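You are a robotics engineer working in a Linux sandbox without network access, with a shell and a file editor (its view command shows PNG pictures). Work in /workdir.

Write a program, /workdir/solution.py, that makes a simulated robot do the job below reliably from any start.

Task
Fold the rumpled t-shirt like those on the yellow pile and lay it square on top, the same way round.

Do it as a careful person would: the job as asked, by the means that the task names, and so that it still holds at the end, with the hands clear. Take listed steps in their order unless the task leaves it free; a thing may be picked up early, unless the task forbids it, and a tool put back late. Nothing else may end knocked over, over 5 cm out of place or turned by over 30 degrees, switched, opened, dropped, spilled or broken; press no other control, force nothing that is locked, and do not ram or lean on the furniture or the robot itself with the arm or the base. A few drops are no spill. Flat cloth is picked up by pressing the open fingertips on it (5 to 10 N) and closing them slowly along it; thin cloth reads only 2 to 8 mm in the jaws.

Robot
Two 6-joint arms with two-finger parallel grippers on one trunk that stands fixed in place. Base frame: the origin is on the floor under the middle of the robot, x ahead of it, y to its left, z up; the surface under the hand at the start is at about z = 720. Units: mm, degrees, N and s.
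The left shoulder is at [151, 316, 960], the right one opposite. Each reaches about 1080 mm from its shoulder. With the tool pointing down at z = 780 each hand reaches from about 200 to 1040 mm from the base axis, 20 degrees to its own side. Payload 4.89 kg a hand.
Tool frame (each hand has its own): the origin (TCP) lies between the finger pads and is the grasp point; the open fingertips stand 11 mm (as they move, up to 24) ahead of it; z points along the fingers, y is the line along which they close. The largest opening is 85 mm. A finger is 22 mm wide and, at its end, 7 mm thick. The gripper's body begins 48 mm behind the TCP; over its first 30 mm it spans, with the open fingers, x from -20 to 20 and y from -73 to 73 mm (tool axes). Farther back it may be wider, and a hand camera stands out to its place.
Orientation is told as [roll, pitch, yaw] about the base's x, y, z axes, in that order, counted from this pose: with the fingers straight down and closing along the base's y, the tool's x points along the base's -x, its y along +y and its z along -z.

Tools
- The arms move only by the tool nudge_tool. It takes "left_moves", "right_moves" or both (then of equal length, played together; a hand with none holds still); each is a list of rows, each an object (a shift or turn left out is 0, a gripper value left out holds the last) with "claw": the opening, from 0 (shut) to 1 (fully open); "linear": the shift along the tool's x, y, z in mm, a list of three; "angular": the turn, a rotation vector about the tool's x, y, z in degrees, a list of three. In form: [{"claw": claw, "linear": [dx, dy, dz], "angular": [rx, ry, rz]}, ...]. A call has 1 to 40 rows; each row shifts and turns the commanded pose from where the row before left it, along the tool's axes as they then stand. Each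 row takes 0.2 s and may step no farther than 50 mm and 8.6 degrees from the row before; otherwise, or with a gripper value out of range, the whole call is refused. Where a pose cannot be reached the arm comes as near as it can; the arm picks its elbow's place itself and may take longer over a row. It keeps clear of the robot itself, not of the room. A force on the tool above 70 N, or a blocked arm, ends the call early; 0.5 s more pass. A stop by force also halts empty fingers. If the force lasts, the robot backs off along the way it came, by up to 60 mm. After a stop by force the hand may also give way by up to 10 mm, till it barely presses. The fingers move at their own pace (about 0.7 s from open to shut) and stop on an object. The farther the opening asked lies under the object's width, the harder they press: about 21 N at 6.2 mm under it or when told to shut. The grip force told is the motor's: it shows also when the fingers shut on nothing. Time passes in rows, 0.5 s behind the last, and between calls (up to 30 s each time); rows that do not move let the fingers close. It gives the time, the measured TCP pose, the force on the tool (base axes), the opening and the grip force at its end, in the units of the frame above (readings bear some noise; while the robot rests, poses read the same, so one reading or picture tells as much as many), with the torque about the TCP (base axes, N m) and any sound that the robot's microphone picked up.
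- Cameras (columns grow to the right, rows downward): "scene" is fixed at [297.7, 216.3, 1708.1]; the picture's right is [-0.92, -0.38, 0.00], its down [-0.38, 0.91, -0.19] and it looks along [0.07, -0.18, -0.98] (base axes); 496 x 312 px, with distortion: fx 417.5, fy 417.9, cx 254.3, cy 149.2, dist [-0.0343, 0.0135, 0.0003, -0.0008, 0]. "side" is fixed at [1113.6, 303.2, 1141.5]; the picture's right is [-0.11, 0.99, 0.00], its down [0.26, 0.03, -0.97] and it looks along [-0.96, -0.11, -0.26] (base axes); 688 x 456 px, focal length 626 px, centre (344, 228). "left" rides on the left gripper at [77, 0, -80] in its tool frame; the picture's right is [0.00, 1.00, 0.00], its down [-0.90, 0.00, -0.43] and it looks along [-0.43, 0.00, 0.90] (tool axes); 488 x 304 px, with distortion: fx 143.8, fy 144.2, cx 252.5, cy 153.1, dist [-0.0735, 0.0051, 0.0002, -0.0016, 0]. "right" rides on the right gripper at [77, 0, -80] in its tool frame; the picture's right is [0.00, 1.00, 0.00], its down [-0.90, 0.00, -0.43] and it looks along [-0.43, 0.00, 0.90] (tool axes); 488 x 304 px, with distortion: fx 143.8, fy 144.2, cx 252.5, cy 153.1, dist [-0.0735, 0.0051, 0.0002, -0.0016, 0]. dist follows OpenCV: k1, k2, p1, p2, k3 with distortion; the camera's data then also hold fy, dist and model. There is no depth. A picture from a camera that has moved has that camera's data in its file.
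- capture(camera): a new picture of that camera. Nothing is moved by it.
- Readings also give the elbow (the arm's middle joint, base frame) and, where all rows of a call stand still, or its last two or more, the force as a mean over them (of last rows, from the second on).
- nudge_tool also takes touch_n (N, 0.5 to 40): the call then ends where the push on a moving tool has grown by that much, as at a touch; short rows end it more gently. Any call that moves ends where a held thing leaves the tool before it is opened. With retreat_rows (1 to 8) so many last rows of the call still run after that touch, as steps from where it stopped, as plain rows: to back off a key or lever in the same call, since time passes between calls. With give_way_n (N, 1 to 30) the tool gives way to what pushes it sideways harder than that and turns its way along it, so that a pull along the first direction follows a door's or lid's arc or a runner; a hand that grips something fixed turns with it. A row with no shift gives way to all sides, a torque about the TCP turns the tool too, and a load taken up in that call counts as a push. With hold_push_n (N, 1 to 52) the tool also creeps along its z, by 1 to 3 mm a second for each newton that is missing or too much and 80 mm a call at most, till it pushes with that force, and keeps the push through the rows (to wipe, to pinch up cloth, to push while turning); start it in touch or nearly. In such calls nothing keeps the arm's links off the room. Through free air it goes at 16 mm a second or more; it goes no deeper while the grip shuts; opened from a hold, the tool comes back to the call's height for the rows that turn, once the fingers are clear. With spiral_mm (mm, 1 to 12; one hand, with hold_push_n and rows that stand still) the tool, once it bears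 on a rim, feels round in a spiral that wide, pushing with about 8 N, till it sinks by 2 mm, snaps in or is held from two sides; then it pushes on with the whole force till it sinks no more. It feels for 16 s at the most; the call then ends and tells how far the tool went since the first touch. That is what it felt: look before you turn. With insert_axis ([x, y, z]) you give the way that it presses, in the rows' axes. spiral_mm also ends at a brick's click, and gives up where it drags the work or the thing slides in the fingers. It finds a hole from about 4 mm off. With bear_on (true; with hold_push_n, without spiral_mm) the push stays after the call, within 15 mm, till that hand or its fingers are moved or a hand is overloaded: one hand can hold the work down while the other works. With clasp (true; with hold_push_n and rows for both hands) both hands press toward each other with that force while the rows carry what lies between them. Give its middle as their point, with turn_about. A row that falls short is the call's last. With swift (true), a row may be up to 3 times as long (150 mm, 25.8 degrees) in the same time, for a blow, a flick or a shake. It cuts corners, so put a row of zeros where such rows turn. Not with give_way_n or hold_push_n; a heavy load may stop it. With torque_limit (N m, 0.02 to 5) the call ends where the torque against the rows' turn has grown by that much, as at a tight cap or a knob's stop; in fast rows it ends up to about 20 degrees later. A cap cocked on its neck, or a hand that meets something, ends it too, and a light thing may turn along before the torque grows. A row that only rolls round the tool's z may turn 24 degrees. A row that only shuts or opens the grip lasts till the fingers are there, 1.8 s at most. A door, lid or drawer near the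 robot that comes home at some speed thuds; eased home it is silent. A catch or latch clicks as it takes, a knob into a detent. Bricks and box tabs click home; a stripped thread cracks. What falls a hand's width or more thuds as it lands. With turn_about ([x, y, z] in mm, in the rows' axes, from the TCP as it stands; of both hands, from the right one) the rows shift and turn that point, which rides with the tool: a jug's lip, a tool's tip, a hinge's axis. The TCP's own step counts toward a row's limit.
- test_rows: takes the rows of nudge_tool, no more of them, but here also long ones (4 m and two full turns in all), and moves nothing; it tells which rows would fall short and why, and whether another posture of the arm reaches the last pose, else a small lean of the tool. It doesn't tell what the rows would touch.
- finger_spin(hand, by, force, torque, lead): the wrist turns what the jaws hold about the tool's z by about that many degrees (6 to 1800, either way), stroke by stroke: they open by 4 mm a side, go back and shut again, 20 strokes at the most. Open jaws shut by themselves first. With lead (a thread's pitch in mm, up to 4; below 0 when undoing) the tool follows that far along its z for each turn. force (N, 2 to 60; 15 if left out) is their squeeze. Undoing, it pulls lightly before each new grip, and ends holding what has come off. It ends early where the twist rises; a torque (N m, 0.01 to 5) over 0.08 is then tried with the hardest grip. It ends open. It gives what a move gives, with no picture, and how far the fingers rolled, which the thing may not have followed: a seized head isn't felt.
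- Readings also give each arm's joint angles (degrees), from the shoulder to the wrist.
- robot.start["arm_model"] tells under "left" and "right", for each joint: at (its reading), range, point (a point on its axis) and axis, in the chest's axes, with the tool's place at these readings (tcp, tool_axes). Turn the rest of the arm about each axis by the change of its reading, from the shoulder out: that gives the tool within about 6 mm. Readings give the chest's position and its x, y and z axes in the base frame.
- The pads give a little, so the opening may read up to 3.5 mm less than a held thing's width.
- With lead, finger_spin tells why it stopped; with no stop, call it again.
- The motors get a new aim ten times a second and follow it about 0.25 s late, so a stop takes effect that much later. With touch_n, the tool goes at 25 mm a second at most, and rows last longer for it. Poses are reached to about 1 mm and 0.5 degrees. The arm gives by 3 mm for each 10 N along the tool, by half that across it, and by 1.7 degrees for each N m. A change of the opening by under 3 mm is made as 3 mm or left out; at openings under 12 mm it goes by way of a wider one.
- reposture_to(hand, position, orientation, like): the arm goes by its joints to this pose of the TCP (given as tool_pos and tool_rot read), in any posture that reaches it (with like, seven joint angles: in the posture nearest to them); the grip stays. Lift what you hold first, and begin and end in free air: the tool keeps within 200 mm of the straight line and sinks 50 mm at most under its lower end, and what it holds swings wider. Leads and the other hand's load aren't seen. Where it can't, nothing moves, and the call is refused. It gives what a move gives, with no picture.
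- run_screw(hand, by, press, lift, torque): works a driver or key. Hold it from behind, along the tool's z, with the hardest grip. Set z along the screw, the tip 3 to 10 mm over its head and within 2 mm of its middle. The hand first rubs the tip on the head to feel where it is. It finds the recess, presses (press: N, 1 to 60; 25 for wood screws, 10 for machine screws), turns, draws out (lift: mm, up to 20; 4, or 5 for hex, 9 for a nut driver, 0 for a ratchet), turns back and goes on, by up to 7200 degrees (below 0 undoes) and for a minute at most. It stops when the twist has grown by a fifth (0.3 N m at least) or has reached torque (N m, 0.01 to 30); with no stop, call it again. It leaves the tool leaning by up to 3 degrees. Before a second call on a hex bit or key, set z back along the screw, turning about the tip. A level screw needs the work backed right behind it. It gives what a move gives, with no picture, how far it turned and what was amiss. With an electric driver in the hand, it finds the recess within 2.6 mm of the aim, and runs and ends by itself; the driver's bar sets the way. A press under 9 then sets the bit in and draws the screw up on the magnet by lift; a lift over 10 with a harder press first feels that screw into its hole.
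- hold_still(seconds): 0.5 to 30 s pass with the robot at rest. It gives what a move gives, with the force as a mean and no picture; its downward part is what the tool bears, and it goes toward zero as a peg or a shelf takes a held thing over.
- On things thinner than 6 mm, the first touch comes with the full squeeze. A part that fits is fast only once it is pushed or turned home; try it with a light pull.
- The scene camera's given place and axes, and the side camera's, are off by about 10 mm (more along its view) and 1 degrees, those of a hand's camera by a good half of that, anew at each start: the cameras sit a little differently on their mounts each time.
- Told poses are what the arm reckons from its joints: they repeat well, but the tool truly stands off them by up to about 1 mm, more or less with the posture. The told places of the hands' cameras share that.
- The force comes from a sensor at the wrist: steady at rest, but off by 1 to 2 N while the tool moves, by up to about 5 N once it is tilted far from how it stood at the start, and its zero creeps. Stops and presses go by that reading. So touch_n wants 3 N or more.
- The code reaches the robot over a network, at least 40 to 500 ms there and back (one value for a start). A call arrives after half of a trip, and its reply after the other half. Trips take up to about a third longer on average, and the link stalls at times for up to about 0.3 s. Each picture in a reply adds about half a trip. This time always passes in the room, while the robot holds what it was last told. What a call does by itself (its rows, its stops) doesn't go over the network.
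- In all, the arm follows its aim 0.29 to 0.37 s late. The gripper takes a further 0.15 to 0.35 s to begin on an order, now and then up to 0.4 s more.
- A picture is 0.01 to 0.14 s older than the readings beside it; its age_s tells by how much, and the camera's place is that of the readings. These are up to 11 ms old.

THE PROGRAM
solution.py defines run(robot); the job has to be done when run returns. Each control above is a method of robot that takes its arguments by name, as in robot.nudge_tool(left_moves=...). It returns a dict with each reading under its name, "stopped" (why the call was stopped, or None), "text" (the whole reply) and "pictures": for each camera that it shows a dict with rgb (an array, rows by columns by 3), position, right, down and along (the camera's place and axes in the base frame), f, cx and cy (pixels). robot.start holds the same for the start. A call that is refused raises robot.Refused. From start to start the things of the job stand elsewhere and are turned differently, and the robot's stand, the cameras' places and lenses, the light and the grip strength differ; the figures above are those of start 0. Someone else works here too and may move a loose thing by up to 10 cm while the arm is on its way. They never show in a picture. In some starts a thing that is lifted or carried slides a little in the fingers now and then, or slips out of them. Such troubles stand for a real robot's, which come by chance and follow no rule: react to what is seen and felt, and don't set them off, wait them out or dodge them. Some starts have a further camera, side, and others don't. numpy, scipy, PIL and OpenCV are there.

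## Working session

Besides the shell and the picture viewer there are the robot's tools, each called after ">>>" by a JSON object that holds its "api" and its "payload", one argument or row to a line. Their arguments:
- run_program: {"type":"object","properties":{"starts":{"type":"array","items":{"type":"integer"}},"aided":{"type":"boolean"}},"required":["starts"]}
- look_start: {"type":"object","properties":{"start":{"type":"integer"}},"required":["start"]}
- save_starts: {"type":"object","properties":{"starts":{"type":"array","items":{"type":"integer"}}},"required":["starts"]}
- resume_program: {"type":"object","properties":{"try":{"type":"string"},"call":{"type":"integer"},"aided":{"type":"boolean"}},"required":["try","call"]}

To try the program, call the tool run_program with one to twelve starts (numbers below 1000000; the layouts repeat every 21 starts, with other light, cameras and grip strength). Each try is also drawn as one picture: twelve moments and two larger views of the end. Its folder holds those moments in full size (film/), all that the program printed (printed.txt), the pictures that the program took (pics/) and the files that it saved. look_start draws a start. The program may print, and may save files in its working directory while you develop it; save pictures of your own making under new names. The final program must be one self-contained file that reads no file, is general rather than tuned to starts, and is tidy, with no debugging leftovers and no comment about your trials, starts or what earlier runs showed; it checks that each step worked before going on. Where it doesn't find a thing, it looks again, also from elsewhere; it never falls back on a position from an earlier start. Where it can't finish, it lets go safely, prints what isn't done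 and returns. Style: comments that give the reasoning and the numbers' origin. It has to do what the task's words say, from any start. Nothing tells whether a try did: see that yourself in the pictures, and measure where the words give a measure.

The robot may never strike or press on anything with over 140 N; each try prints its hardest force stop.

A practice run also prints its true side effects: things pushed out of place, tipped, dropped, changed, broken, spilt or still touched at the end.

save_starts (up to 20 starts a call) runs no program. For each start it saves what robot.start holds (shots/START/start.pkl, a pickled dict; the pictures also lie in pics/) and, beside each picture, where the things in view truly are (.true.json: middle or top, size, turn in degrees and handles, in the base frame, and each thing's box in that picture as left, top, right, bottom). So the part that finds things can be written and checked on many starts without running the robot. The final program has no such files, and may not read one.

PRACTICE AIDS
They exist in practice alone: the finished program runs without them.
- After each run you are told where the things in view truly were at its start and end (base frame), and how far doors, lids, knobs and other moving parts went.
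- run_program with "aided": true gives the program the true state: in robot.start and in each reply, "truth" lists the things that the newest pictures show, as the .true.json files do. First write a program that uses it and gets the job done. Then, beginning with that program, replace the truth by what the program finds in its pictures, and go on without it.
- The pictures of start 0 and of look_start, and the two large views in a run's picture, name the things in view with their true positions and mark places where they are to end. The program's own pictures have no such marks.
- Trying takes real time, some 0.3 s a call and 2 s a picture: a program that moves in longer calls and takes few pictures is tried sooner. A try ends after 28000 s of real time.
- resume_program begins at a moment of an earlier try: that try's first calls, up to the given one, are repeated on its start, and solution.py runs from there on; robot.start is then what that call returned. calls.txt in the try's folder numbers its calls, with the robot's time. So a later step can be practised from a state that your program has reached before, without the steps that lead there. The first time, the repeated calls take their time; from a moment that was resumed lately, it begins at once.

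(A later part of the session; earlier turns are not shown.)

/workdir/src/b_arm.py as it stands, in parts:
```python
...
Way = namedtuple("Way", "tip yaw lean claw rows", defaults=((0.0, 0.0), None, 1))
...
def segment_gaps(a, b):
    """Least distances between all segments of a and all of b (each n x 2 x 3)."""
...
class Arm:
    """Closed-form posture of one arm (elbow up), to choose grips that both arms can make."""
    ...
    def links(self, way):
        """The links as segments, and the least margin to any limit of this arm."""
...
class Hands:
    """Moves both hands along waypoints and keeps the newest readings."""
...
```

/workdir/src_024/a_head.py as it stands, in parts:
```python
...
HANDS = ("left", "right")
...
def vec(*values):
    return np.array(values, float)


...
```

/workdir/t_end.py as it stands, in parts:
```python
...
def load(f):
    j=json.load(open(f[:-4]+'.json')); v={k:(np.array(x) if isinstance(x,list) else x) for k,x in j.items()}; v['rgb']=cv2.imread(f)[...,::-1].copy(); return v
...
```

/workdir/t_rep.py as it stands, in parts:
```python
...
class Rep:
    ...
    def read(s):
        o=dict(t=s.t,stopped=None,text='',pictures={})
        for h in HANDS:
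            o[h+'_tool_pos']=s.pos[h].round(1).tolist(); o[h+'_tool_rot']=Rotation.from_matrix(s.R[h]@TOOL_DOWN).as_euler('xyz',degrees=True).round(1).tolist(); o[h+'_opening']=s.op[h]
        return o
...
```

```bash
cd /workdir && cat dev/exp.py dev/wrap.py; ls runs | tail -40
```

```text
def experiment(job,spy,name): pass
def _try(f,*a,**k):
    try: f(*a,**k)
    except Setback as e: log('FAILED',e); return True
def near_test(job,spy):
    H=job.hands
    for x,y,yaw in ((294,-214,34),(294,-214,34),(280,-200,0),(310,-230,-40),(330,-200,34),(280,-150,90),(270,-280,60)):
        w=Way(vec(x,y,PINCH_Z),yaw); A=H.arms['right']; ax=A.orientation(w); log('room',A.room(w.tip,ax[:,2]),'lean',np.degrees(np.arccos(-ax[2,2])))
        _try(H.pinch,{'right':w},44); H.held=set()
def cross_test(job,spy):
    H=job.hands
    for near,far,xn,xf,y,sg in (('right','left',278,802,195,1),('right','left',300,830,150,1),('left','right',330,760,-170,-1),('left','right',290,800,-190,-1),('right','left',362,718,-20,1),('left','right',470,825,-130,-1)):
        log('CASE',near,xn,xf,y)
        _try(H.travel,{far:Way(vec(xf-10,0,900),0.,claw=.28),near:Way(vec(xn,0,900),0.,claw=.28)})
        _try(H.move,{far:[Way(vec(xf,0,730),0.)],near:[Way(vec(xn,0,730),0.)]})
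        _try(H.move,{far:[Way(vec(xf,y,727),0.)],near:[Way(vec(xn,y,727),0.)]})
        log('margin',H.margin({h:[H.at[h]] for h in HANDS}))
        _try(H.release,HANDS,vec(0,30*sg)); log('margin',H.margin({h:[H.at[h]] for h in HANDS}))
        v='left' if sg>0 else 'right'
        _try(H.travel,{v:job.viewpoint(vec(540,60*sg),1230),OTHER[v]:H.parked(OTHER[v])})


# ======================= development wrapper =======================
import time as _time, pickle as _pickle, sys as _sys, traceback as _tb
_LOG=open('log.txt','a')
def log(*a): print(*a,file=_LOG,flush=True)
def _stack():
    f=_sys._getframe(2); names=[]
    while f:
        n=f.f_code.co_name
        if f.f_code.co_filename==_stack.__code__.co_filename and n not in('run','_run','send','<listcomp>','<dictcomp>','capture','picture','<lambda>','call','traced','<module>'): names.append(n)
        f=f.f_back
    return names[::-1]
def _i(a): return str(np.round(a).astype(int).tolist()).replace(' ','')
class Spy:
    def __init__(s,r):
        s.r=r; s.start=r.start; s.Refused=r.Refused; s.n=0; s.t0=_time.time(); s.truth=r.start.get('truth') or []; s.o=r.start; s.job=None
    def shirt(s):
        for t in s.truth:
            if t['name']=='tour t-shirt': return t
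    def nudge_tool(s,**k):
        o=s.r.nudge_tool(**k); s.n+=1; s.o=o
        n=max(len(k.get(h+'_moves',[])) for h in HANDS)
        log(f"#{s.n} {'.'.join(_stack()[-3:])}[{n}] t={o['t']} w={_time.time()-s.t0:.0f}",(o.get('stopped') or '')[:60],*[f"{h[0]}:{_i(o[h+'_tool_pos'])}{_i(o[h+'_tool_rot'])} o{o[h+'_opening']} F{_i(o[h+'_contact_force'])}" for h in HANDS if h+'_moves' in k])
        extra=[l[:200] for l in o['text'].split('\n') if not l.startswith(('stop','t:','left_','right_','chest','left joints','right joints','taken'))]
        if extra: log('    !!',extra)
        return o
    def capture(s,camera,tag=None):
        o=s.r.capture(camera=camera); s.n+=1; s.truth=o.get('truth') or []
        st=[n for n in _stack() if n not in('view_over','look','views_of_print','insist')]; tag=tag or (st[-1] if st else 'end'); t=s.shirt()
        log(f'#{s.n} LOOK {camera} {tag}',_i(np.array(t['own_corners']+[t['neck']])) if t else '',t['lies_open'] if t else '',t['top_z'] if t else '')
        p=o['pictures'][camera]
        _pickle.dump(dict(p=remounted(balanced(p),s.job.mounts[camera]) if camera in HANDS else p,truth=s.truth,table=s.job.table and (s.job.table.angle,s.job.table.edges),pile=s.job.pile and (s.job.pile.frame.origin,s.job.pile.frame.angle,s.job.pile.length,s.job.pile.width,s.job.pile.top),mounts=s.job.mounts),open(f'look_{s.n:03d}_{tag}_{camera}.pkl','wb'))
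        return o
def _trace(cls,name,fmt=None):
    f=getattr(cls,name)
    def traced(self,*a,**k):
        try: r=f(self,*a,**k)
        except Setback as e:
            log(f'  <{name}> SETBACK',e); raise
        if fmt: log(f'  <{name}>',fmt(self,r,*a))
        return r
    setattr(cls,name,traced)
_trace(Hands,'tauten',lambda s,r,*a:round(r))
_trace(Hands,'pinch')
_trace(Hands,'move')
_trace(Hands,'assign',lambda s,r,*a:(round(r[1]) if r[0] else None,r[0] and {h:(_i(t[0].tip),round(t[0].yaw),_i(t[-1].tip)) for h,t in r[0].items()}))
_trace(Job,'survey',lambda s,r,*a:(round(s.table.angle,1),_i(s.table.edges),{h:np.round(m,1).tolist() for h,m in s.mounts.items()},'pile',_i(s.pile.frame.origin),round(s.pile.frame.angle,1),round(s.pile.length),round(s.pile.width),s.pile.top))
_trace(Job,'place',lambda s,r,*a:(_i(r.origin),round(r.angle)))
_trace(Outline,'hem',lambda s,r:r and (_i(r.origin),round(r.angle,1),'spread',s.is_spread(r),'up',s.is_face_up(r),'ink',s.print_area,'area',s.area))
_trace(Outline,'sleeves',lambda s,r:r and _i(r))
_trace(Outline,'hem_corners',lambda s,r:r and _i(r))
_trace(Outline,'side_edge',lambda s,r,f,*a:(np.round(f.local(np.array([r[0].point(30,0),r[0].point(400,0)]))[:,1]).tolist(),round(r[1])))
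_trace(Job,'check_pile',lambda s,r:(_i(s.pile.frame.origin),round(s.pile.frame.angle,1),round(s.pile.length),round(s.pile.width),s.pile.top))
_SEEN={}
_vp,_fp,_mf=Job.views_of_print,find_print,Folded.misfit
def views_of_print(s,m):
    r=_vp(s,m); _SEEN['h']=(r[1]-(s.pile.top if s.pile else 0),r[2]); _SEEN['m']=(); return r
Job.views_of_print=views_of_print
def find_print(*a):
    r=_fp(*a); _SEEN['p']=(r[1],); return r
def misfit(s,points,e):
    l=np.sort(s.frame.local(points),0); (foot,right),(collar,left)=(-l[10],l[-10])-vec(s.length,s.width)/2
    _SEEN['m']=(*s.frame.local(e.origin),wrap(e.angle-s.frame.angle),collar,foot,left,right); return _mf(s,points,e)
Folded.misfit=misfit
Job.seen=property(lambda s:_SEEN['h']+_SEEN['p']+_SEEN['m'])
_trace(Outline,'creases',lambda s,r,b:round(float(r),3))
_trace(Job,'fault_on_pile',lambda s,r:(r,'h,agree,match,along,across,angle,collar,foot,left,right',np.round(s.seen,2).tolist()))
_trace(Outline,'axis',lambda s,r,h:round(r.angle-h.angle,1))
_open=Job.open_further
def open_further(s,shirt,hem,in_place):
    log('  <open>',s.lays,int(shirt.area),bool(hem),bool(in_place)); return _open(s,shirt,hem,in_place)
Job.open_further=open_further
for _n in('slide_pile','return_pile','take_off_pile','fold_side','fold_in_half','stack','flatten','stretch_out','take'): _trace(Job,_n)
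_fit=fit_box
def fit_box(points,frame,top):
    b=_fit(points,frame,top); l=b.frame.local(points); us=np.linspace(-b.length/2+25,b.length/2-45,4)
    log('  <box>',_i(b.frame.origin),round(b.frame.angle,1),round(b.length),round(b.width),'out',round(b.distance(points).max()),'widths',_i(np.nan_to_num(edge_profile(l,1,1,us)-edge_profile(l,1,-1,us))))
    return b
_HEAPS={374:0,443:1,391:2,361:3,527:4,449:5,413:6,353:7,467:8,375:9,363:10,399:11,394:12,400:13,370:14,423:15,397:16,373:17,421:18,478:19,479:20}
_run=run
def _piles(spy): log('PILE',[(_i(x['centre']),x['yaw']) for x in spy.truth if x['name'].startswith('folded')])
def run(robot):
    global TIME_LIMIT
    spy=Spy(robot); t=spy.shirt()
    layout=t and _HEAPS.get(int(round(t['centre'][0])))
    log('layout',layout); TIME_LIMIT=DEV_LIMIT
    init=Job.__init__
    def _init(self,r): init(self,r); spy.job=self
    Job.__init__=_init
    fault=Job.fault_on_pile; redone=[]
    def _fault(self):
        r=fault(self); print(round(spy.o['t']),r,np.round(self.seen,2).tolist()); _piles(spy)
        if layout in REDO and not r and not redone: redone.append(1); return 'forced redo'
        if SCAN: scan(self,spy,self.pile.frame.origin,790)
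        return r
    Job.fault_on_pile=_fault
    try:
        if FRESH: FRESH(Job(spy),spy)
        else: _run(spy)
    except Exception:
        log(_tb.format_exc()); print(_tb.format_exc()[-400:])
022_start168
022_start171
022_start172
022_start173
022_start176
022_start177
022_start182
022_start184
022_start193
022_start197
022_start214
022_start218
023_start234
023_start235
023_start236
023_start238
023_start239
023_start241
023_start243
023_start247
023_start248
023_start249
023_start250
023_start251
024_start252
024_start253
024_start254
024_start255
024_start256
024_start257
024_start258
024_start259
024_start260
024_start261
024_start262
024_start263
025_start256
025_start257
026_start257
026_start262
```

```bash
cd /workdir && sed -n 285,392p src/d_job.py; cat runs/026_start257/log.txt | cut -c1-260 | head -90
```

```text
        goal = self.place(WIDE_LAID, 0, 15)
        hang = goal.point(-400, 0)
        for turn in itertools.count(1):
            holder, = hands.held
            lane = self.place(TRAILED, 90 * SIDE[holder], 30)
            self.trail(holder, lane)
            self.insist(self.take_trailing_end, OTHER[holder], lane)
            span = min(hands.span(), SLEEVE_SPAN - 20)
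            hands.move({h: [hands.shifted(h, z=max(0, 860 - hands.at[h].tip[2])),
                            Way(at_height(hang + SIDE[h] * span / 2 * goal.v, TABLE_Z + 385), -90 * SIDE[h])]
                        for h in HANDS})
            stretched = hands.tauten(DIAGONAL - 10) > SLEEVE_SPAN + 10
            if stretched or turn == 5:
                return self.lay(goal, 330, "ends" if stretched else None)
            # With the hands near each other, the end that is let go falls clear of the pile.
            hands.move(hands.spaced(280))
            hands.release([holder], 50 * SIDE[holder] * goal.v, 60, 20)

    def trail(self, holder, lane):
        """Let the shirt hang from one hand and trail its end along the lane, under the other's camera."""
        hands, free = self.hands, OTHER[holder]
        yaw, landing = -45 * SIDE[holder], lane.point(-440, 0)
        # Swinging far out over the fence would bring the shoulder against it.
        away = hands.parked(free)._replace(tip=vec(330, SIDE[free] * min(620, hands.arms[free].fence + 70), 1160))
        self.shirt_at = lane.point(-220, 0)
        hands.move({holder: [hands.shifted(holder, z=max(0, 950 - hands.at[holder].tip[2])),
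                             Way(at_height(self.shirt_at, TABLE_Z + 470), yaw),
                             Way(at_height(landing, TABLE_Z + DIAGONAL + 15), yaw),
                             Way(at_height(lane.origin, TABLE_Z + 220), yaw)],
                    free: [hands.parked(free), away, away, self.viewpoint(landing, TABLE_Z + 380)]})

    def take_trailing_end(self, h, lane):
        if self.misses:
            self.hands.travel({h: self.viewpoint(lane.point(-440, 0), TABLE_Z + 380)})
        for shirt in self.loose_cloth(self.picture(h), 40 * 40):
            tip = shirt.farthest(-lane.u)
            if abs(lane.local(tip)[1]) < 200 and lane.local(tip)[0] < -100:
                return self.take_tip(shirt, tip, lane.angle + 180)
        raise Setback("the shirt's end is not in sight")

    def lay(self, goal, length, held_by):
        """Lay the hanging shirt down, drawing the held edge to the goal and a little beyond its own length."""
        hands = self.hands
        middle = (hands.at["left"].tip + hands.at["right"].tip) / 2
        # The hands start off level, so that the lowest end trails as it touches down.
        stations = [middle + at_height(100 * goal.u, -80), at_height(goal.origin, TABLE_Z + 6)]
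        hands.move({h: [way._replace(tip=way.tip - middle + stations[0]), Way(way.tip - middle + stations[1], way.yaw)]
                    for h, way in hands.at.items()})
        self.shirt_at, self.goal = goal.point(-length / 2, 0), goal
        self.lays.append(held_by)
        hands.release(HANDS, BRUSH * goal.u)

    def relay(self, shirt, held_by, grips, length, outline, directions, extra_width, limit):
        """Lift the shirt by two points and lay it down anew, in the first of the ways that the arms can do.

        A direction is the way the hands go in laying, and whether that turns the shirt over.
        """
        middle, span = (grips[0] + grips[1]) / 2, np.linalg.norm(grips[0] - grips[1])
        normal = leftward(unit(grips[0] - grips[1]))
        hold = Frame(middle, bearing(normal * np.sign((middle - shirt.middle) @ normal)))
        for angle, over in directions:
            # Half a turn would cross the arms.
            if abs(wrap(angle + 180 * over - hold.angle)) > 140:
                continue
            goal = self.place(outline, angle)
            turn = wrap(goal.angle + 180 * over - hold.angle)
            hang, top = goal.point(-length - 40, 0), length + 15
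            stations = [(middle, PINCH_Z, 0, span)]
            stations += [(middle + (hang - middle) * way, TABLE_Z + top * rise, turn * turned, span - 6)
                         for way, rise, turned in ((0.3, 0.45, 0), (0.55, 0.75, 1 / 3), (0.8, 0.95, 2 / 3), (1, 1, 1))]
            stations += [(hang, TABLE_Z + top, turn, limit), (goal.origin, PINCH_Z, turn, limit)]
            # Where the shirt hangs to one side, the nearer wrist has to lean away from the other arm.
            outward = toward(180 + wrap(goal.angle) / 2)
            choices = [leant(edge_strokes(hold, stations), outward, leans, (0, 0, 0.4, 0.8, 1, 1, 0))
                       for leans in ((0, 0), (25, 0), (0, 25), (45, 0), (0, 45))]
            if self.hands.assign(choices)[1] > SAFE_MARGIN:
                self.hands.move(part(self.take(choices, extra_width), 0, -2))
                self.hands.tauten(limit)
                return self.lay(goal, length, held_by)
        self.take_by_an_end(shirt)

    def lay_by_sleeves(self, shirt, sleeves, length):
        """Hanging from its sleeves the body falls open. Turning it over lets the collar flop on top."""
        body = bearing(shirt.middle - (sleeves[0] + sleeves[1]) / 2)
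        angles = sorted((0, 180, 90, -90), key=lambda a: abs(wrap(a - body)) + 40 * (a % 180 != 0))
        self.relay(shirt, "sleeves", sleeves, length, SLEEVES_LAID * (length / SLEEVE_TO_HEM, 1),
                   [(angle, True) for angle in angles[:2]], 20, SLEEVE_SPAN + 10)

    def lay_by_hem(self, shirt, corners, face_up, spread, extra_width):
        """Hanging from its hem the shirt spreads fully.

        Laid on its face too soon, it tends to get a sleeve under it. So it is
        first spread face up and crosswise, and only then turned over.
        """
        crosswise, last = [(angle, not face_up) for angle in (90, -90, 180)], [(0, face_up)]
        directions = last + crosswise if spread and face_up else crosswise + last
        self.relay(shirt, "hem", corners, BODY_LENGTH - 15, HEM_LAID, directions, extra_width, BODY_WIDTH + 10)

    # ------------------------------------------------------------ folding

    def fold(self, grips, direction, distances):
        """Carry the pinched places over by their distances, on arcs low enough not to pull the rest along."""
        strokes = []
        for grip, distance in zip(grips, distances):
            stroke = [Way(at_height(grip, PINCH_Z), bearing(direction) - 90)]
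            for phase in np.linspace(0, np.pi, 7)[1:]:
                xy = grip + direction * distance * (1 - np.cos(phase)) / 2
                z = TABLE_Z + 10 * phase / np.pi + 0.375 * distance * np.sin(phase)
layout 5
room 27.583435892088772 lean 0.0
#1 pinch.travel.move[10] t=2.8 w=1  l:[380,440,1084][0,0,0] o85.3 F[0,0,0] r:[293,-214,848][0,0,34] o43.9 F[0,0,0]
#2 _try.pinch.move[3] t=4.2 w=2  r:[294,-215,749][0,0,34] o43.9 F[0,-2,0]
#3 near_test._try.pinch[8] t=7.1 w=3 stopped in row 7 (right hand): the force on the tool passed  r:[295,-215,744][0,0,34] o9.2 F[0,0,0]
#4 release.let_go.move[3] t=8.9 w=4  r:[295,-215,815][0,0,34] o44.5 F[0,-1,0]
  <pinch> SETBACK stopped in row 7 (right hand): the force on the tool passed its limit at 70 N (the readings are from after the stop); the commanded pose is now the measured one
FAILED stopped in row 7 (right hand): the force on the tool passed its limit at 70 N (the readings are from after the stop); the commanded pose is now the measured one
room 27.583435892088772 lean 0.0
#5 pinch.travel.move[2] t=10.2 w=5  l:[380,440,1084][0,0,0] o85.3 F[0,0,0] r:[294,-215,848][0,0,34] o44.5 F[0,-1,0]
#6 _try.pinch.move[3] t=11.6 w=6  r:[294,-214,748][0,0,34] o44.5 F[0,0,0]
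#7 near_test._try.pinch[8] t=14.2 w=7 stopped in row 6 (right hand): the force on the tool passed  r:[294,-214,744][0,0,34] o15.3 F[0,0,0]
#8 release.let_go.move[3] t=15.9 w=8  r:[293,-215,814][0,0,34] o43.9 F[0,0,0]
  <pinch> SETBACK stopped in row 6 (right hand): the force on the tool passed its limit at 70 N (the readings are from after the stop); the commanded pose is now the measured one
FAILED stopped in row 6 (right hand): the force on the tool passed its limit at 70 N (the readings are from after the stop); the commanded pose is now the measured one
room 27.027867113187483 lean 0.0
#9 pinch.travel.move[6] t=17.9 w=9  l:[380,440,1084][0,0,0] o85.3 F[0,-1,0] r:[281,-200,848][0,0,0] o43.9 F[0,-1,0]
#10 _try.pinch.move[3] t=19.3 w=10  r:[279,-200,748][0,0,0] o43.9 F[0,-1,0]
#11 near_test._try.pinch[8] t=22.7 w=12 stopped in row 8 (right hand): the force on the tool passed  r:[278,-200,744][0,0,0] o7.1 F[4,1,0]
#12 release.let_go.move[3] t=25.5 w=13  r:[278,-199,814][0,0,0] o43.9 F[0,0,0]
  <pinch> SETBACK stopped in row 8 (right hand): the force on the tool passed its limit at 70 N (the readings are from after the stop); the commanded pose is now the measured one
FAILED stopped in row 8 (right hand): the force on the tool passed its limit at 70 N (the readings are from after the stop); the commanded pose is now the measured one
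room 29.57400878428365 lean 0.0
#13 pinch.travel.move[6] t=27.5 w=14  l:[380,441,1084][0,0,0] o85.3 F[0,-1,0] r:[311,-230,848][0,0,-40] o43.9 F[0,0,0]
#14 _try.pinch.move[3] t=29.0 w=15  r:[309,-230,748][0,0,-40] o43.9 F[0,-1,0]
#15 near_test._try.pinch[8] t=32.1 w=16 stopped in row 8 (right hand): the force on the tool passed  r:[310,-230,744][0,0,-40] o0.0 F[0,0,0]
#16 release.let_go.move[3] t=34.0 w=17  r:[309,-230,814][0,0,-40] o44.9 F[-1,-1,-1]
  <pinch> SETBACK stopped in row 8 (right hand): the force on the tool passed its limit at 70 N (the readings are from after the stop); the commanded pose is now the measured one
FAILED stopped in row 8 (right hand): the force on the tool passed its limit at 70 N (the readings are from after the stop); the commanded pose is now the measured one
room 60.58717690423339 lean 0.0
#17 pinch.travel.move[11] t=37.0 w=19  l:[380,440,1084][0,0,0] o85.3 F[0,-1,0] r:[330,-199,848][0,0,34] o44.9 F[0,-1,0]
#18 _try.pinch.move[3] t=38.5 w=19  r:[329,-200,748][0,0,34] o44.9 F[0,-1,0]
#19 near_test._try.pinch[8] t=40.9 w=21 stopped in row 7 (right hand): the force on the tool passed  r:[329,-200,745][0,0,34] o2.0 F[1,0,3]
#20 release.let_go.move[3] t=41.6 w=21 stopped in row 1 (right hand): the force on the tool passed  r:[329,-200,744][0,0,34] o43.9 F[0,-1,1]
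  <move> SETBACK stopped in row 1 (right hand): the force on the tool passed its limit at 70 N (the readings are from after the stop); the commanded pose is now the measured one
  <pinch> SETBACK stopped in row 1 (right hand): the force on the tool passed its limit at 70 N (the readings are from after the stop); the commanded pose is now the measured one
FAILED stopped in row 1 (right hand): the force on the tool passed its limit at 70 N (the readings are from after the stop); the commanded pose is now the measured one
room 60.58717690423339 lean 0.0
#21 pinch.travel.move[11] t=44.7 w=22  l:[380,440,1084][0,0,0] o85.3 F[1,0,0] r:[280,-150,848][0,0,90] o43.9 F[0,-1,-1]
#22 _try.pinch.move[3] t=46.1 w=23  r:[280,-150,748][0,0,90] o43.9 F[0,-1,0]
#23 near_test._try.pinch[8] t=49.4 w=25 stopped in row 8 (right hand): the force on the tool passed  r:[280,-150,744][0,0,90] o0.0 F[0,0,0]
#24 release.let_go.move[3] t=51.6 w=26  r:[280,-151,814][0,0,90] o43.9 F[0,-1,0]
  <pinch> SETBACK stopped in row 8 (right hand): the force on the tool passed its limit at 70 N (the readings are from after the stop); the commanded pose is now the measured one
FAILED stopped in row 8 (right hand): the force on the tool passed its limit at 70 N (the readings are from after the stop); the commanded pose is now the measured one
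room 27.507850039319067 lean 12.000000000000018
#25 pinch.travel.move[5] t=53.5 w=27  l:[380,440,1084][0,0,0] o85.3 F[0,0,0] r:[271,-278,848][1,2,60] o43.9 F[0,-1,0]
#26 _try.pinch.move[3] t=54.9 w=28  r:[273,-278,748][5,11,61] o43.9 F[0,-2,0]
#27 near_test._try.pinch[8] t=58.8 w=30  r:[274,-278,746][5,10,60] o0.0 F[1,0,7]
#28 release.let_go.move[3] t=61.7 w=31  r:[274,-279,814][4,8,60] o44.5 F[-1,-1,0]
  <pinch> SETBACK a pinch took no cloth
FAILED a pinch took no cloth
```

```bash
cd /workdir && cat runs/026_start262/log.txt | cut -c1-300 | head -90; diff <(cat src_024/*.py) <(cat src/*.py)
```

```text
layout 10
CASE right 278 802 195
#1 _try.travel.move[14] t=3.7 w=2  l:[792,0,924][0,0,0] o24.5 F[-1,0,-1] r:[278,0,924][0,0,0] o24.5 F[0,1,0]
#2 cross_test._try.move[4] t=5.6 w=3  l:[804,0,754][0,0,0] o24.5 F[0,0,0] r:[277,0,755][0,0,0] o24.5 F[1,1,0]
#3 cross_test._try.move[5] t=8.0 w=4  l:[801,196,751][0,0,0] o24.5 F[0,0,-1] r:[278,195,750][0,0,0] o24.5 F[0,0,0]
margin 33.03824292099492
#4 release.let_go.move[6] t=10.4 w=5  l:[802,224,821][0,0,0] o24.5 F[0,0,-1] r:[303,181,821][0,0,0] o24.5 F[0,0,0]
margin 30.77973963420763
#5 _try.travel.move[17] t=12.0 w=6  l:[802,225,890][0,0,0] o24.5 F[1,0,-1] r:[318,158,878][0,0,0] o24.5 F[0,1,0]
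    !! ['right hand out of reach, approached as far as the arm can: row 2 (row 2: the arm would meet the other arm; short by 13.0 mm and 0.0 degrees)']
  <move> SETBACK out of reach
#6 travel.back_off.move[2] t=13.6 w=7  l:[802,225,940][0,0,0] o24.5 F[1,0,-1] r:[292,114,928][0,0,0] o24.5 F[1,1,0]
#7 _try.travel.move[13] t=17.3 w=9  l:[612,60,1138][0,10,0] o85.3 F[1,0,0] r:[379,-440,1085][0,0,0] o85.0 F[0,1,0]
CASE right 300 830 150
#8 _try.travel.move[11] t=20.6 w=11  l:[819,0,923][0,0,0] o23.8 F[0,-1,0] r:[301,-2,921][-1,0,0] o24.5 F[0,0,0]
#9 cross_test._try.move[4] t=22.6 w=11  l:[830,0,754][0,0,0] o23.8 F[1,0,0] r:[300,1,754][0,0,0] o24.5 F[0,1,0]
#10 cross_test._try.move[4] t=25.4 w=13  l:[830,149,751][0,0,0] o23.8 F[0,0,0] r:[300,150,752][0,0,0] o24.5 F[0,0,0]
margin 48.578163443637806
#11 release.let_go.move[6] t=28.7 w=14  l:[830,181,821][0,0,0] o23.8 F[1,0,0] r:[347,180,816][0,0,0] o24.5 F[-1,1,0]
    !! ['right hand out of reach, approached as far as the arm can: row 6 (row 6: the arm would meet the other arm; short by 5.0 mm and 0.0 degrees)']
  <move> SETBACK out of reach
FAILED out of reach
margin 31.31074700970308
#12 _try.travel.move[18] t=30.0 w=15  l:[821,196,855][0,0,0] o23.8 F[0,0,-1] r:[350,180,822][0,0,0] o24.5 F[0,1,0]
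    !! ['right hand out of reach, approached as far as the arm can: row 1 (row 1: the arm would meet the other arm; short by 33.0 mm and 0.0 degrees)']
  <move> SETBACK out of reach
#13 travel.back_off.move[2] t=31.6 w=16  l:[821,196,905][0,0,0] o23.8 F[0,0,-1] r:[375,137,872][0,0,0] o24.5 F[0,1,0]
#14 _try.travel.move[16] t=33.0 w=17  l:[821,195,914][0,0,0] o23.8 F[0,-1,-1] r:[375,137,894][0,0,0] o24.5 F[0,1,0]
    !! ['right hand out of reach, approached as far as the arm can: row 1 (row 1: the arm would meet the other arm; short by 4.0 mm and 0.0 degrees)']
  <move> SETBACK out of reach
FAILED out of reach
CASE left 330 760 -170
#15 _try.travel.move[33] t=34.4 w=17  l:[821,195,924][0,0,0] o23.8 F[0,0,-2] r:[375,137,894][0,0,0] o24.5 F[0,1,0]
    !! ['right hand out of reach, approached as far as the arm can: row 1 (row 1: the arm would meet the other arm; short by 30.0 mm and 0.0 degrees)']
  <move> SETBACK out of reach
#16 travel.back_off.move[2] t=36.0 w=18  l:[821,195,974][0,0,0] o23.8 F[0,0,-1] r:[425,136,943][0,0,0] o24.5 F[-1,1,0]
#17 _try.travel.move[20] t=41.2 w=21  l:[330,0,922][0,0,0] o23.8 F[0,0,0] r:[750,0,925][0,0,0] o24.5 F[0,1,0]
#18 cross_test._try.move[4] t=43.1 w=22  l:[330,0,754][0,0,0] o23.0 F[0,0,-1] r:[760,0,754][0,0,0] o24.5 F[0,1,0]
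#19 cross_test._try.move[4] t=45.2 w=23  l:[331,-170,752][0,0,0] o23.0 F[0,0,0] r:[759,-170,751][0,0,0] o24.5 F[0,1,0]
margin 85.18380582731095
#20 release.let_go.move[6] t=47.6 w=26  l:[330,-200,821][0,0,0] o23.8 F[-1,0,0] r:[761,-200,820][0,0,0] o24.5 F[0,1,0]
margin 52.48204326899753
#21 _try.travel.move[18] t=52.3 w=28  l:[380,440,1085][0,0,0] o85.3 F[0,-1,-1] r:[612,-60,1138][0,10,0] o85.3 F[1,1,0]
CASE left 290 800 -190
#22 _try.travel.move[11] t=55.7 w=30  l:[290,1,923][0,0,0] o23.8 F[0,0,0] r:[789,2,924][0,0,0] o24.1 F[0,0,0]
#23 cross_test._try.move[4] t=57.6 w=31  l:[291,0,754][0,0,0] o23.8 F[0,0,0] r:[801,-1,754][0,0,0] o24.1 F[0,1,0]
#24 cross_test._try.move[5] t=60.7 w=32  l:[290,-191,751][0,0,0] o23.8 F[0,0,0] r:[801,-188,751][0,0,0] o24.1 F[-1,1,0]
margin 41.41939862965705
#25 release.let_go.move[6] t=63.9 w=35  l:[340,-220,821][0,0,0] o23.8 F[-1,1,0] r:[800,-222,821][0,0,0] o24.1 F[0,1,0]
margin 31.337109024883745
#26 _try.travel.move[19] t=68.9 w=39  l:[379,438,1085][0,0,0] o85.0 F[1,-1,0] r:[612,-60,1138][0,10,0] o85.3 F[0,1,0]
CASE right 362 718 -20
#27 _try.travel.move[13] t=73.5 w=41  l:[709,2,922][0,0,0] o24.1 F[0,0,-1] r:[362,0,924][0,0,0] o23.8 F[1,0,0]
#28 cross_test._try.move[4] t=76.3 w=43  l:[717,0,754][0,0,0] o24.1 F[0,0,0] r:[362,-1,754][0,0,0] o23.8 F[0,1,0]
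#29 cross_test._try.move[1] t=77.7 w=44  l:[718,-20,751][0,0,0] o24.1 F[0,0,0] r:[362,-20,751][0,0,0] o23.8 F[0,1,0]
margin 172.10484645411606
#30 release.let_go.move[6] t=80.0 w=45  l:[718,10,820][0,0,0] o24.1 F[0,0,-1] r:[362,10,821][0,0,0] o23.8 F[0,2,0]
margin 149.43585803343385
#31 _try.travel.move[14] t=83.9 w=47  l:[612,59,1139][0,10,0] o85.0 F[1,0,-1] r:[380,-439,1084][0,0,0] o85.3 F[0,1,0]
CASE left 470 825 -130
#32 _try.travel.move[15] t=89.0 w=49  l:[469,1,925][0,1,0] o23.8 F[0,0,0] r:[816,-3,922][0,0,0] o24.1 F[0,1,0]
#33 cross_test._try.move[4] t=91.9 w=51  l:[470,0,753][0,0,0] o23.8 F[0,0,0] r:[826,0,753][0,0,0] o24.1 F[0,1,0]
#34 cross_test._try.move[3] t=93.8 w=51  l:[469,-130,751][0,0,0] o23.8 F[0,0,-1] r:[825,-130,751][0,0,0] o24.1 F[0,1,0]
margin 119.38767362987406
#35 release.let_go.move[6] t=96.1 w=53  l:[470,-160,821][0,0,0] o23.8 F[0,0,-1] r:[825,-160,821][0,0,0] o24.1 F[0,1,-1]
margin 94.56546793505291
#36 _try.travel.move[17] t=100.8 w=55  l:[378,439,1086][0,0,0] o85.3 F[0,0,0] r:[613,-61,1139][0,10,0] o85.3 F[0,1,0]
318a319,329
>     def eased(self, ways, wanted):
>         """The hands' waypoints, shifted aside if the arms need that for the wanted margin."""
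>         def margin(choice):
>             return min(self.margin({h: [way] for h, way in choice.items()}), wanted)
> 
>         if margin(ways) >= wanted:
>             return ways
>         shifts = [vec(0, 0, 0)] + [at_height(50 * toward(angle), 0) for angle in range(0, 360, 60)]
>         return max(({h: way._replace(tip=way.tip + shift) for (h, way), shift in zip(ways.items(), picked)}
>                     for picked in itertools.product(shifts, repeat=len(ways))), key=margin)
> 
326a338,340
>         rise = any(raised[h].tip[2] > self.at[h].tip[2] + 20 for h in moving)
>         if rise:
>             raised = self.eased(raised, SAFE_MARGIN + 16)
342d355
<         rise = any(raised[h].tip[2] > self.at[h].tip[2] + 20 for h in moving)
413,414c426,427
<         self.let_go({h: [self.shifted(h, onward, rows=3)] * any(onward) + [self.shifted(h, onward, rise)]
<                      for h in hands}, width)
---
>         risen = self.eased({h: self.shifted(h, onward, rise) for h in hands}, SAFE_MARGIN)
>         self.let_go({h: [self.shifted(h, onward, rows=3)] * any(onward) + [risen[h]] for h in hands}, width)
418,421c431,432
<         shifts = [(0, 0)] + [50 * toward(angle) for angle in range(0, 360, 60)]
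<         choices = [{h: [self.shifted(h, shift, 50)] for h, shift in zip(HANDS, pair)}
<                    for pair in itertools.product(shifts, repeat=2)]
<         self.move(max(choices, key=lambda tracks: min(self.margin(tracks), 2 * SAFE_MARGIN)))
---
>         ways = self.eased({h: self.shifted(h, z=50) for h in HANDS}, 2 * SAFE_MARGIN)
>         self.move({h: [way] for h, way in ways.items()})
867,868c878
<         9 % of the area; more is lost only to pleats, which would make lumps. But a
<         sleeve that cannot be pinched beyond the body's side would stick out when folded.
---
>         9 % of the area; more is lost only to pleats, which would make lumps.
873d882
<                 and all(side * hem.local(self.sleeve(hem, side, 45))[1] > BODY_WIDTH / 2 for side in (1, -1))
886a896,899
>     def has_sleeves_out(self, hem):
>         """A sleeve that cannot be pinched beyond the body's side would stick out of the folded shirt."""
>         return all(side * hem.local(self.sleeve(hem, side, 45))[1] > BODY_WIDTH / 2 for side in (1, -1))
> 
969c982
<         self.misses = 0        # pinches in a row that took nothing
---
>         self.misses = []       # the places of the pinches that have failed in a row
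1096c1109
<         return BITE + 8 * self.misses
---
>         return BITE + 8 * min(len(self.misses), 3)
1105,1106d1117
<         if margin < 5:
<             raise Setback("the arms cannot reach the shirt")
1107a1119,1120
>             if margin < 5:
>                 raise Setback("the arms cannot reach the shirt")
1109,1110c1122,1123
<         except Miss:
<             self.misses = min(self.misses + 1, 3)
---
>         except Setback:
>             self.misses.append(choices[0][0][0].tip[:2])
1112c1125
<         self.misses = 0
---
>         self.misses = []
1120,1121c1133,1136
<         spot = at_height(shirt.inside(tip, self.bite()), PINCH_Z)
<         self.take([[[Way(spot, pointing + turn)]] for turn in (0, 30, -30, 60, -60)], 16)
---
>         spot = shirt.inside(tip, self.bite())
>         # The second waypoint makes sure that the hand has room to lift the cloth.
>         self.take([[[Way(at_height(spot, z), pointing + turn) for z in (PINCH_Z, 950)]]
>                    for turn in (0, 30, -30, 60, -60)], 16)
1142c1157,1158
<             if spread and not shirt.is_face_up(hem) and abs(wrap(hem.angle - 180)) < 45:
---
>             in_place = spread and not shirt.is_face_up(hem) and abs(wrap(hem.angle - 180)) < 45
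>             if in_place and shirt.has_sleeves_out(hem):
1145c1161
<             self.open_further(shirt, hem, spread)
---
>             self.open_further(shirt, hem, spread and not in_place)
1151c1167
<         if self.misses > 2 or len(self.lays) > 6 and not spread:
---
>         if len(self.misses) > 2 or len(self.lays) > 6 and not spread:
1184a1201,1202
>         for spot in self.misses[1:]:
>             scores -= 300 * (np.linalg.norm(shirt.hull - spot, axis=1) < 90)
1246d1263
<         hands.release(HANDS, BRUSH * goal.u)
1248a1266
>         hands.release(HANDS, BRUSH * goal.u)
1344a1363,1376
>     def look_at_packet(self, angle):
>         """The folded shirt's outline, and the rectangle that fits it."""
>         shirt = self.look(330, TABLE_Z + 14)
>         return shirt, fit_box(shirt.points, Frame(shirt.middle, angle), TABLE_Z + 28)
> 
>     def check_packet(self, angle):
>         shirt, packet = self.look_at_packet(angle)
>         sticking_out = packet.distance(shirt.hull).max()
>         if max(abs(packet.length - self.pile.length), abs(packet.width - self.pile.width), sticking_out) > 21:
>             raise Setback("the folded shirt is not square")
>         # A layer that slipped in folding makes more than 6 %. So may a harsh light, hence the limit in time.
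>         if shirt.creases(packet) > 0.06 and self.hands.state["t"] < TIME_LIMIT / 2:
>             raise Setback("the folded shirt is not smooth")
> 
1362a1395,1397
>         def middle(t):
>             return start.origin + t * chord - np.radians(turn) / 2 * t * (1 - t) * leftward(chord)
> 
1364,1365c1399
<             middle = start.origin + t * chord - np.radians(turn) / 2 * t * (1 - t) * leftward(chord)
<             frame = Frame(middle, start.angle + t * turn)
---
>             frame = Frame(middle(t), start.angle + t * turn)
1369c1403
<         gap = 30 * (z < self.pile.top)
---
>         gap, shares = 30 * (z < self.pile.top), np.linspace(0, 1, 9)
1371,1374c1405,1412
<         hands.move({h: [way(0, gap)]}, step=25)
<         hands.move({h: [way(0)._replace(rows=4)] + [way(t) for t in np.linspace(0, 1, 9)[1:]]}, step=7, **options)
<         hands.move({h: [way(1, 50, 130)]})
<         self.pile.frame = Frame(goal, self.pile.frame.angle + turn)
---
>         # A stop only cuts the slide short: the pile is looked at afterwards, and slid on from there.
>         with suppress(Setback):
>             hands.move({h: [way(0, gap)]}, step=25)
>             hands.move({h: [way(0)._replace(rows=4)] + [way(t) for t in shares[1:]]}, step=7, **options)
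>         done = min(shares, key=lambda t: np.linalg.norm(way(t).tip - hands.tip(h)))
>         self.pile.frame = Frame(middle(done), self.pile.frame.angle + done * turn)
>         with suppress(Setback):
>             hands.move({h: [way(done, 50, 130)]})
1410a1449,1451
>             # Only its place is taken over, as a shirt on it would falsify its height.
>             self.survey()
>             self.pile, pile.frame = pile, self.pile.frame
1417,1424c1458
<         shirt = self.look(330, TABLE_Z + 14)
<         packet = fit_box(shirt.points, Frame(shirt.middle, angle), TABLE_Z + 28)
<         sticking_out = packet.distance(shirt.hull).max()
<         if max(abs(packet.length - pile.length), abs(packet.width - pile.width), sticking_out) > 21:
<             raise Setback("the folded shirt is not square")
<         # A layer that slipped in folding makes more than 6 %. So may a harsh light, hence the limit in time.
<         if shirt.creases(packet) > 0.06 and self.hands.state["t"] < TIME_LIMIT / 2:
<             raise Setback("the folded shirt is not smooth")
---
>         shirt, packet = self.look_at_packet(angle)
1517a1552
>         self.check_packet(hem.angle)
```

```bash
cd /workdir && cat > /tmp/m.py <<'EOF'
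import pickle,glob,numpy as np
src=''.join(open(f'src/{n}.py').read() for n in('a_head','b_arm','c_eye','d_job'))
exec(src)
start=pickle.load(open(sorted(glob.glob('shots/*/start.pkl'))[0],'rb'))
class R: pass
r=R(); r.start=start
H=Hands(r)
names='shoulder upper fore w1 w2 hand fingers cam'.split()
def show(l,rr):
    ways={'left':Way(vec(*l)-(0,0,24),0.),'right':Way(vec(*rr)-(0,0,24),0.)}
    (a,m1),(b,m2)=(H.arms[h].links(ways[h]) for h in HANDS)
    g=segment_gaps(a,b)-Arm.RADII[:,None]-Arm.RADII[None]
    o=np.argsort(g.ravel())[:3]
    print(l,rr,[(names[i//8],names[i%8],round(g.ravel()[i])) for i in o],round(m1),round(m2))
print('stops')
for l,rr in (((802,225,890),(318,158,878)),((830,181,821),(347,180,816)),((821,196,855),(350,180,822)),((821,195,914),(375,137,894)),((821,195,924),(375,137,894))): show(l,rr)
print('ok')
for l,rr in (((802,224,821),(303,181,821)),((801,196,751),(278,195,750)),((802,225,940),(292,114,928)),((821,196,905),(375,137,872)),((821,195,974),(425,136,943)),((340,-220,821),(800,-222,821))): show(l,rr)
EOF
python3 /tmp/m.py; grep -h "out of reach" runs/024_*/calls.txt | head -5; for d in runs/024_*; do echo $d $(grep -c "out of reach" $d/calls.txt); done; head -c 1500 runs/024_start254/calls.txt
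```

```text
stops
(802, 225, 890) (318, 158, 878) [('upper', 'w2', 41), ('upper', 'hand', 43), ('upper', 'w1', 98)] 496 349
(830, 181, 821) (347, 180, 816) [('upper', 'w2', 32), ('upper', 'hand', 34), ('upper', 'w1', 73)] 487 352
(821, 196, 855) (350, 180, 822) [('upper', 'w2', 48), ('upper', 'hand', 50), ('upper', 'w1', 83)] 490 352
(821, 195, 914) (375, 137, 894) [('upper', 'w2', 58), ('upper', 'hand', 60), ('upper', 'w1', 105)] 490 365
(821, 195, 924) (375, 137, 894) [('upper', 'w2', 60), ('upper', 'hand', 62), ('upper', 'w1', 106)] 490 365
ok
(802, 224, 821) (303, 181, 821) [('upper', 'w2', 31), ('upper', 'hand', 33), ('upper', 'w1', 83)] 496 342
(801, 196, 751) (278, 195, 750) [('upper', 'w2', 34), ('upper', 'hand', 36), ('upper', 'w1', 80)] 489 334
(802, 225, 940) (292, 114, 928) [('upper', 'w2', 61), ('upper', 'hand', 63), ('upper', 'cam', 103)] 496 350
(821, 196, 905) (375, 137, 872) [('upper', 'w2', 69), ('upper', 'hand', 71), ('upper', 'w1', 111)] 490 365
(821, 195, 974) (425, 136, 943) [('upper', 'w2', 66), ('upper', 'hand', 68), ('upper', 'w1', 101)] 490 375
(340, -220, 821) (800, -222, 821) [('w2', 'upper', 32), ('hand', 'upper', 34), ('w1', 'upper', 57)] 344 495
runs/024_start252 0
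runs/024_start253 0
runs/024_start254 0
runs/024_start255 0
runs/024_start256 0
runs/024_start257 0
runs/024_start258 0
runs/024_start259 0
runs/024_start260 0
runs/024_start261 0
runs/024_start262 0
runs/024_start263 0
1 3.2 s nudge_tool
2 3.6 s capture
3 4.3 s capture
4 8.9 s nudge_tool
5 9.3 s capture
6 10.0 s capture
7 15.4 s nudge_tool
8 15.8 s capture
9 16.5 s capture
10 19.5 s nudge_tool
11 19.9 s capture
12 20.6 s capture
13 26.7 s nudge_tool
14 27.1 s capture
15 29.0 s nudge_tool
16 29.4 s capture
17 32.1 s nudge_tool
18 32.6 s capture
19 35.8 s nudge_tool
20 37.4 s nudge_tool
21 41.5 s nudge_tool
22 51.4 s nudge_tool
23 51.9 s capture
24 56.7 s nudge_tool
25 58.3 s nudge_tool
26 62.4 s nudge_tool
27 66.6 s nudge_tool
28 70.1 s nudge_tool
29 71.4 s nudge_tool
30 73.9 s nudge_tool
31 76.8 s nudge_tool
32 86.3 s nudge_tool
33 86.7 s capture
34 91.4 s nudge_tool
35 93.1 s nudge_tool
36 101.7 s nudge_tool
37 105.1 s nudge_tool
38 109.6 s nudge_tool
39 110.8 s nudge_tool
40 114.4 s nudge_tool
41 117.3 s nudge_tool
42 122.2 s nudge_tool
43 122.6 s capture
44 127.9 s nudge_tool
45 130.4 s nudge_tool
46 139.3 s nudge_tool
47 143.5 s nudge_tool
48 145.6 s nudge_tool
49 149.2 s nudge_tool
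50 152.1 s nudge_tool
51 157.1 s nudge_tool
52 157.5 s capture
53 161.6 s nudge_tool
54 163.3 s nudge_tool
55 166.5 s nudge_tool
56 171.5 s nudge_tool
57 173.7 s nudge_tool
58 175.1 s nudge_tool
59 180.2 s nudge_tool
60 183.9 s nudge_tool
61 189.6 s nudge_tool
62 190.1 s capture
63 195.8 s nudge_tool
64 197.4 s nudge_tool
65 200.5 s nudge_tool
66 205.4 s nudge_tool
67 207.6 s nudge_tool
68 208.9 s nudge_tool
69 213.1 s nudge_tool
70 216.0 s nudge_tool
71 220.1 s nudge_tool
72 220.5 s capture
73 224.5 s nudge
```

```bash
cd /workdir && cat >> /tmp/m.py <<'EOF'
print()
def show2(l,rr):
    ways={'left':Way(vec(*l)-(0,0,24),0.),'right':Way(vec(*rr)-(0,0,24),0.)}
    (a,m1),(b,m2)=(H.arms[h].links(ways[h]) for h in HANDS)
    def ext(s): return np.concatenate([s,[(s[0,0],s[2,0])],[(s[1,1],s[2,0])]])
    a,b=ext(a),ext(b); nm=names+['upper0','elbow']; RR=np.r_[Arm.RADII,58,58]
    g=segment_gaps(a,b)-RR[:,None]-RR[None]
    o=np.argsort(g.ravel())[:9]
    print(l,rr,[(nm[i//10],nm[i%10],round(g.ravel()[i])) for i in o])
    return a,b
print('stops')
for l,rr in (((802,225,890),(318,158,878)),((830,181,821),(347,180,816)),((821,196,855),(350,180,822)),((821,195,914),(375,137,894)),((821,195,924),(375,137,894))): a,b=show2(l,rr)
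print(np.round(a),np.round(b))
print('ok')
for l,rr in (((802,224,821),(303,181,821)),((801,196,751),(278,195,750)),((802,225,940),(292,114,928)),((821,196,905),(375,137,872)),((821,195,974),(425,136,943)),((340,-220,821),(800,-222,821))): show2(l,rr)
EOF
python3 /tmp/m.py | sed -n '14,200p'
```

```text
stops
(802, 225, 890) (318, 158, 878) [('upper', 'w2', 41), ('upper', 'hand', 43), ('elbow', 'w2', 83), ('elbow', 'hand', 85), ('upper', 'w1', 98), ('upper', 'cam', 98), ('shoulder', 'cam', 140), ('elbow', 'w1', 150), ('upper', 'fingers', 155)]
(830, 181, 821) (347, 180, 816) [('upper', 'w2', 32), ('upper', 'hand', 34), ('upper', 'w1', 73), ('elbow', 'w2', 74), ('elbow', 'hand', 76), ('upper', 'cam', 122), ('upper0', 'w2', 129), ('upper0', 'hand', 131), ('elbow', 'w1', 131)]
(821, 196, 855) (350, 180, 822) [('upper', 'w2', 48), ('upper', 'hand', 50), ('upper', 'w1', 83), ('elbow', 'w2', 90), ('elbow', 'hand', 92), ('upper', 'cam', 128), ('elbow', 'w1', 141), ('upper0', 'w2', 142), ('upper0', 'hand', 144)]
(821, 195, 914) (375, 137, 894) [('upper', 'w2', 58), ('upper', 'hand', 60), ('elbow', 'w2', 67), ('elbow', 'hand', 69), ('upper', 'w1', 105), ('elbow', 'w1', 126), ('upper', 'cam', 126), ('upper0', 'w2', 168), ('upper0', 'hand', 170)]
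(821, 195, 924) (375, 137, 894) [('upper', 'w2', 60), ('upper', 'hand', 62), ('elbow', 'w2', 69), ('elbow', 'hand', 71), ('upper', 'w1', 106), ('elbow', 'w1', 127), ('upper', 'cam', 127), ('upper0', 'w2', 169), ('upper0', 'hand', 171)]
[[[  60.  420.  960.]
  [  44.  287.  960.]]

 [[  44.  287.  960.]
  [ 344.  251. 1260.]]

 [[ 359.  385. 1260.]
  [ 737.  340. 1166.]]

 [[ 737.  340. 1166.]
  [ 722.  207. 1166.]]

 [[ 722.  207. 1166.]
  [ 821.  195. 1166.]]

 [[ 821.  195. 1166.]
  [ 821.  195.  999.]]

 [[ 821.  150.  969.]
  [ 821.  240.  969.]]

 [[ 821.  195. 1034.]
  [ 741.  195. 1009.]]

 [[  60.  420.  960.]
  [ 359.  385. 1260.]]

 [[ 344.  251. 1260.]
  [ 359.  385. 1260.]]] [[[  60. -420.  960.]
  [ -40. -331.  960.]]

 [[ -40. -331.  960.]
  [  86. -188. 1340.]]

 [[ 187. -277. 1340.]
  [ 409.  -27. 1136.]]

 [[ 409.  -27. 1136.]
  [ 309.   62. 1136.]]

 [[ 309.   62. 1136.]
  [ 375.  137. 1136.]]

 [[ 375.  137. 1136.]
  [ 375.  137.  969.]]

 [[ 375.   92.  939.]
  [ 375.  182.  939.]]

 [[ 375.  137. 1004.]
  [ 295.  137.  979.]]

 [[  60. -420.  960.]
  [ 187. -277. 1340.]]

 [[  86. -188. 1340.]
  [ 187. -277. 1340.]]]
ok
(802, 224, 821) (303, 181, 821) [('upper', 'w2', 31), ('upper', 'hand', 33), ('upper', 'w1', 83), ('upper', 'cam', 103), ('elbow', 'w2', 109), ('elbow', 'hand', 111), ('shoulder', 'cam', 122), ('upper0', 'w2', 139), ('upper0', 'hand', 141)]
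(801, 196, 751) (278, 195, 750) [('upper', 'w2', 34), ('upper', 'hand', 36), ('upper', 'w1', 80), ('upper', 'cam', 127), ('upper0', 'w2', 129), ('shoulder', 'cam', 130), ('upper0', 'hand', 131), ('shoulder', 'w2', 144), ('shoulder', 'hand', 147)]
(802, 225, 940) (292, 114, 928) [('upper', 'w2', 61), ('upper', 'hand', 63), ('elbow', 'w2', 88), ('elbow', 'hand', 90), ('upper', 'cam', 103), ('upper', 'fingers', 132), ('upper', 'w1', 135), ('shoulder', 'cam', 155), ('elbow', 'w1', 170)]
(821, 196, 905) (375, 137, 872) [('upper', 'w2', 69), ('upper', 'hand', 71), ('elbow', 'w2', 82), ('elbow', 'hand', 84), ('upper', 'w1', 111), ('elbow', 'w1', 138), ('upper', 'cam', 138), ('upper0', 'w2', 175), ('upper0', 'hand', 177)]
(821, 195, 974) (425, 136, 943) [('upper', 'w2', 66), ('elbow', 'w2', 66), ('elbow', 'hand', 68), ('upper', 'hand', 68), ('upper', 'w1', 101), ('elbow', 'w1', 103), ('upper', 'cam', 131), ('fore', 'w2', 159), ('fore', 'hand', 161)]
(340, -220, 821) (800, -222, 821) [('w2', 'upper', 32), ('hand', 'upper', 34), ('w1', 'upper', 57), ('w2', 'elbow', 91), ('hand', 'elbow', 93), ('cam', 'upper', 109), ('w2', 'upper0', 115), ('hand', 'upper0', 117), ('w1', 'elbow', 134)]
```

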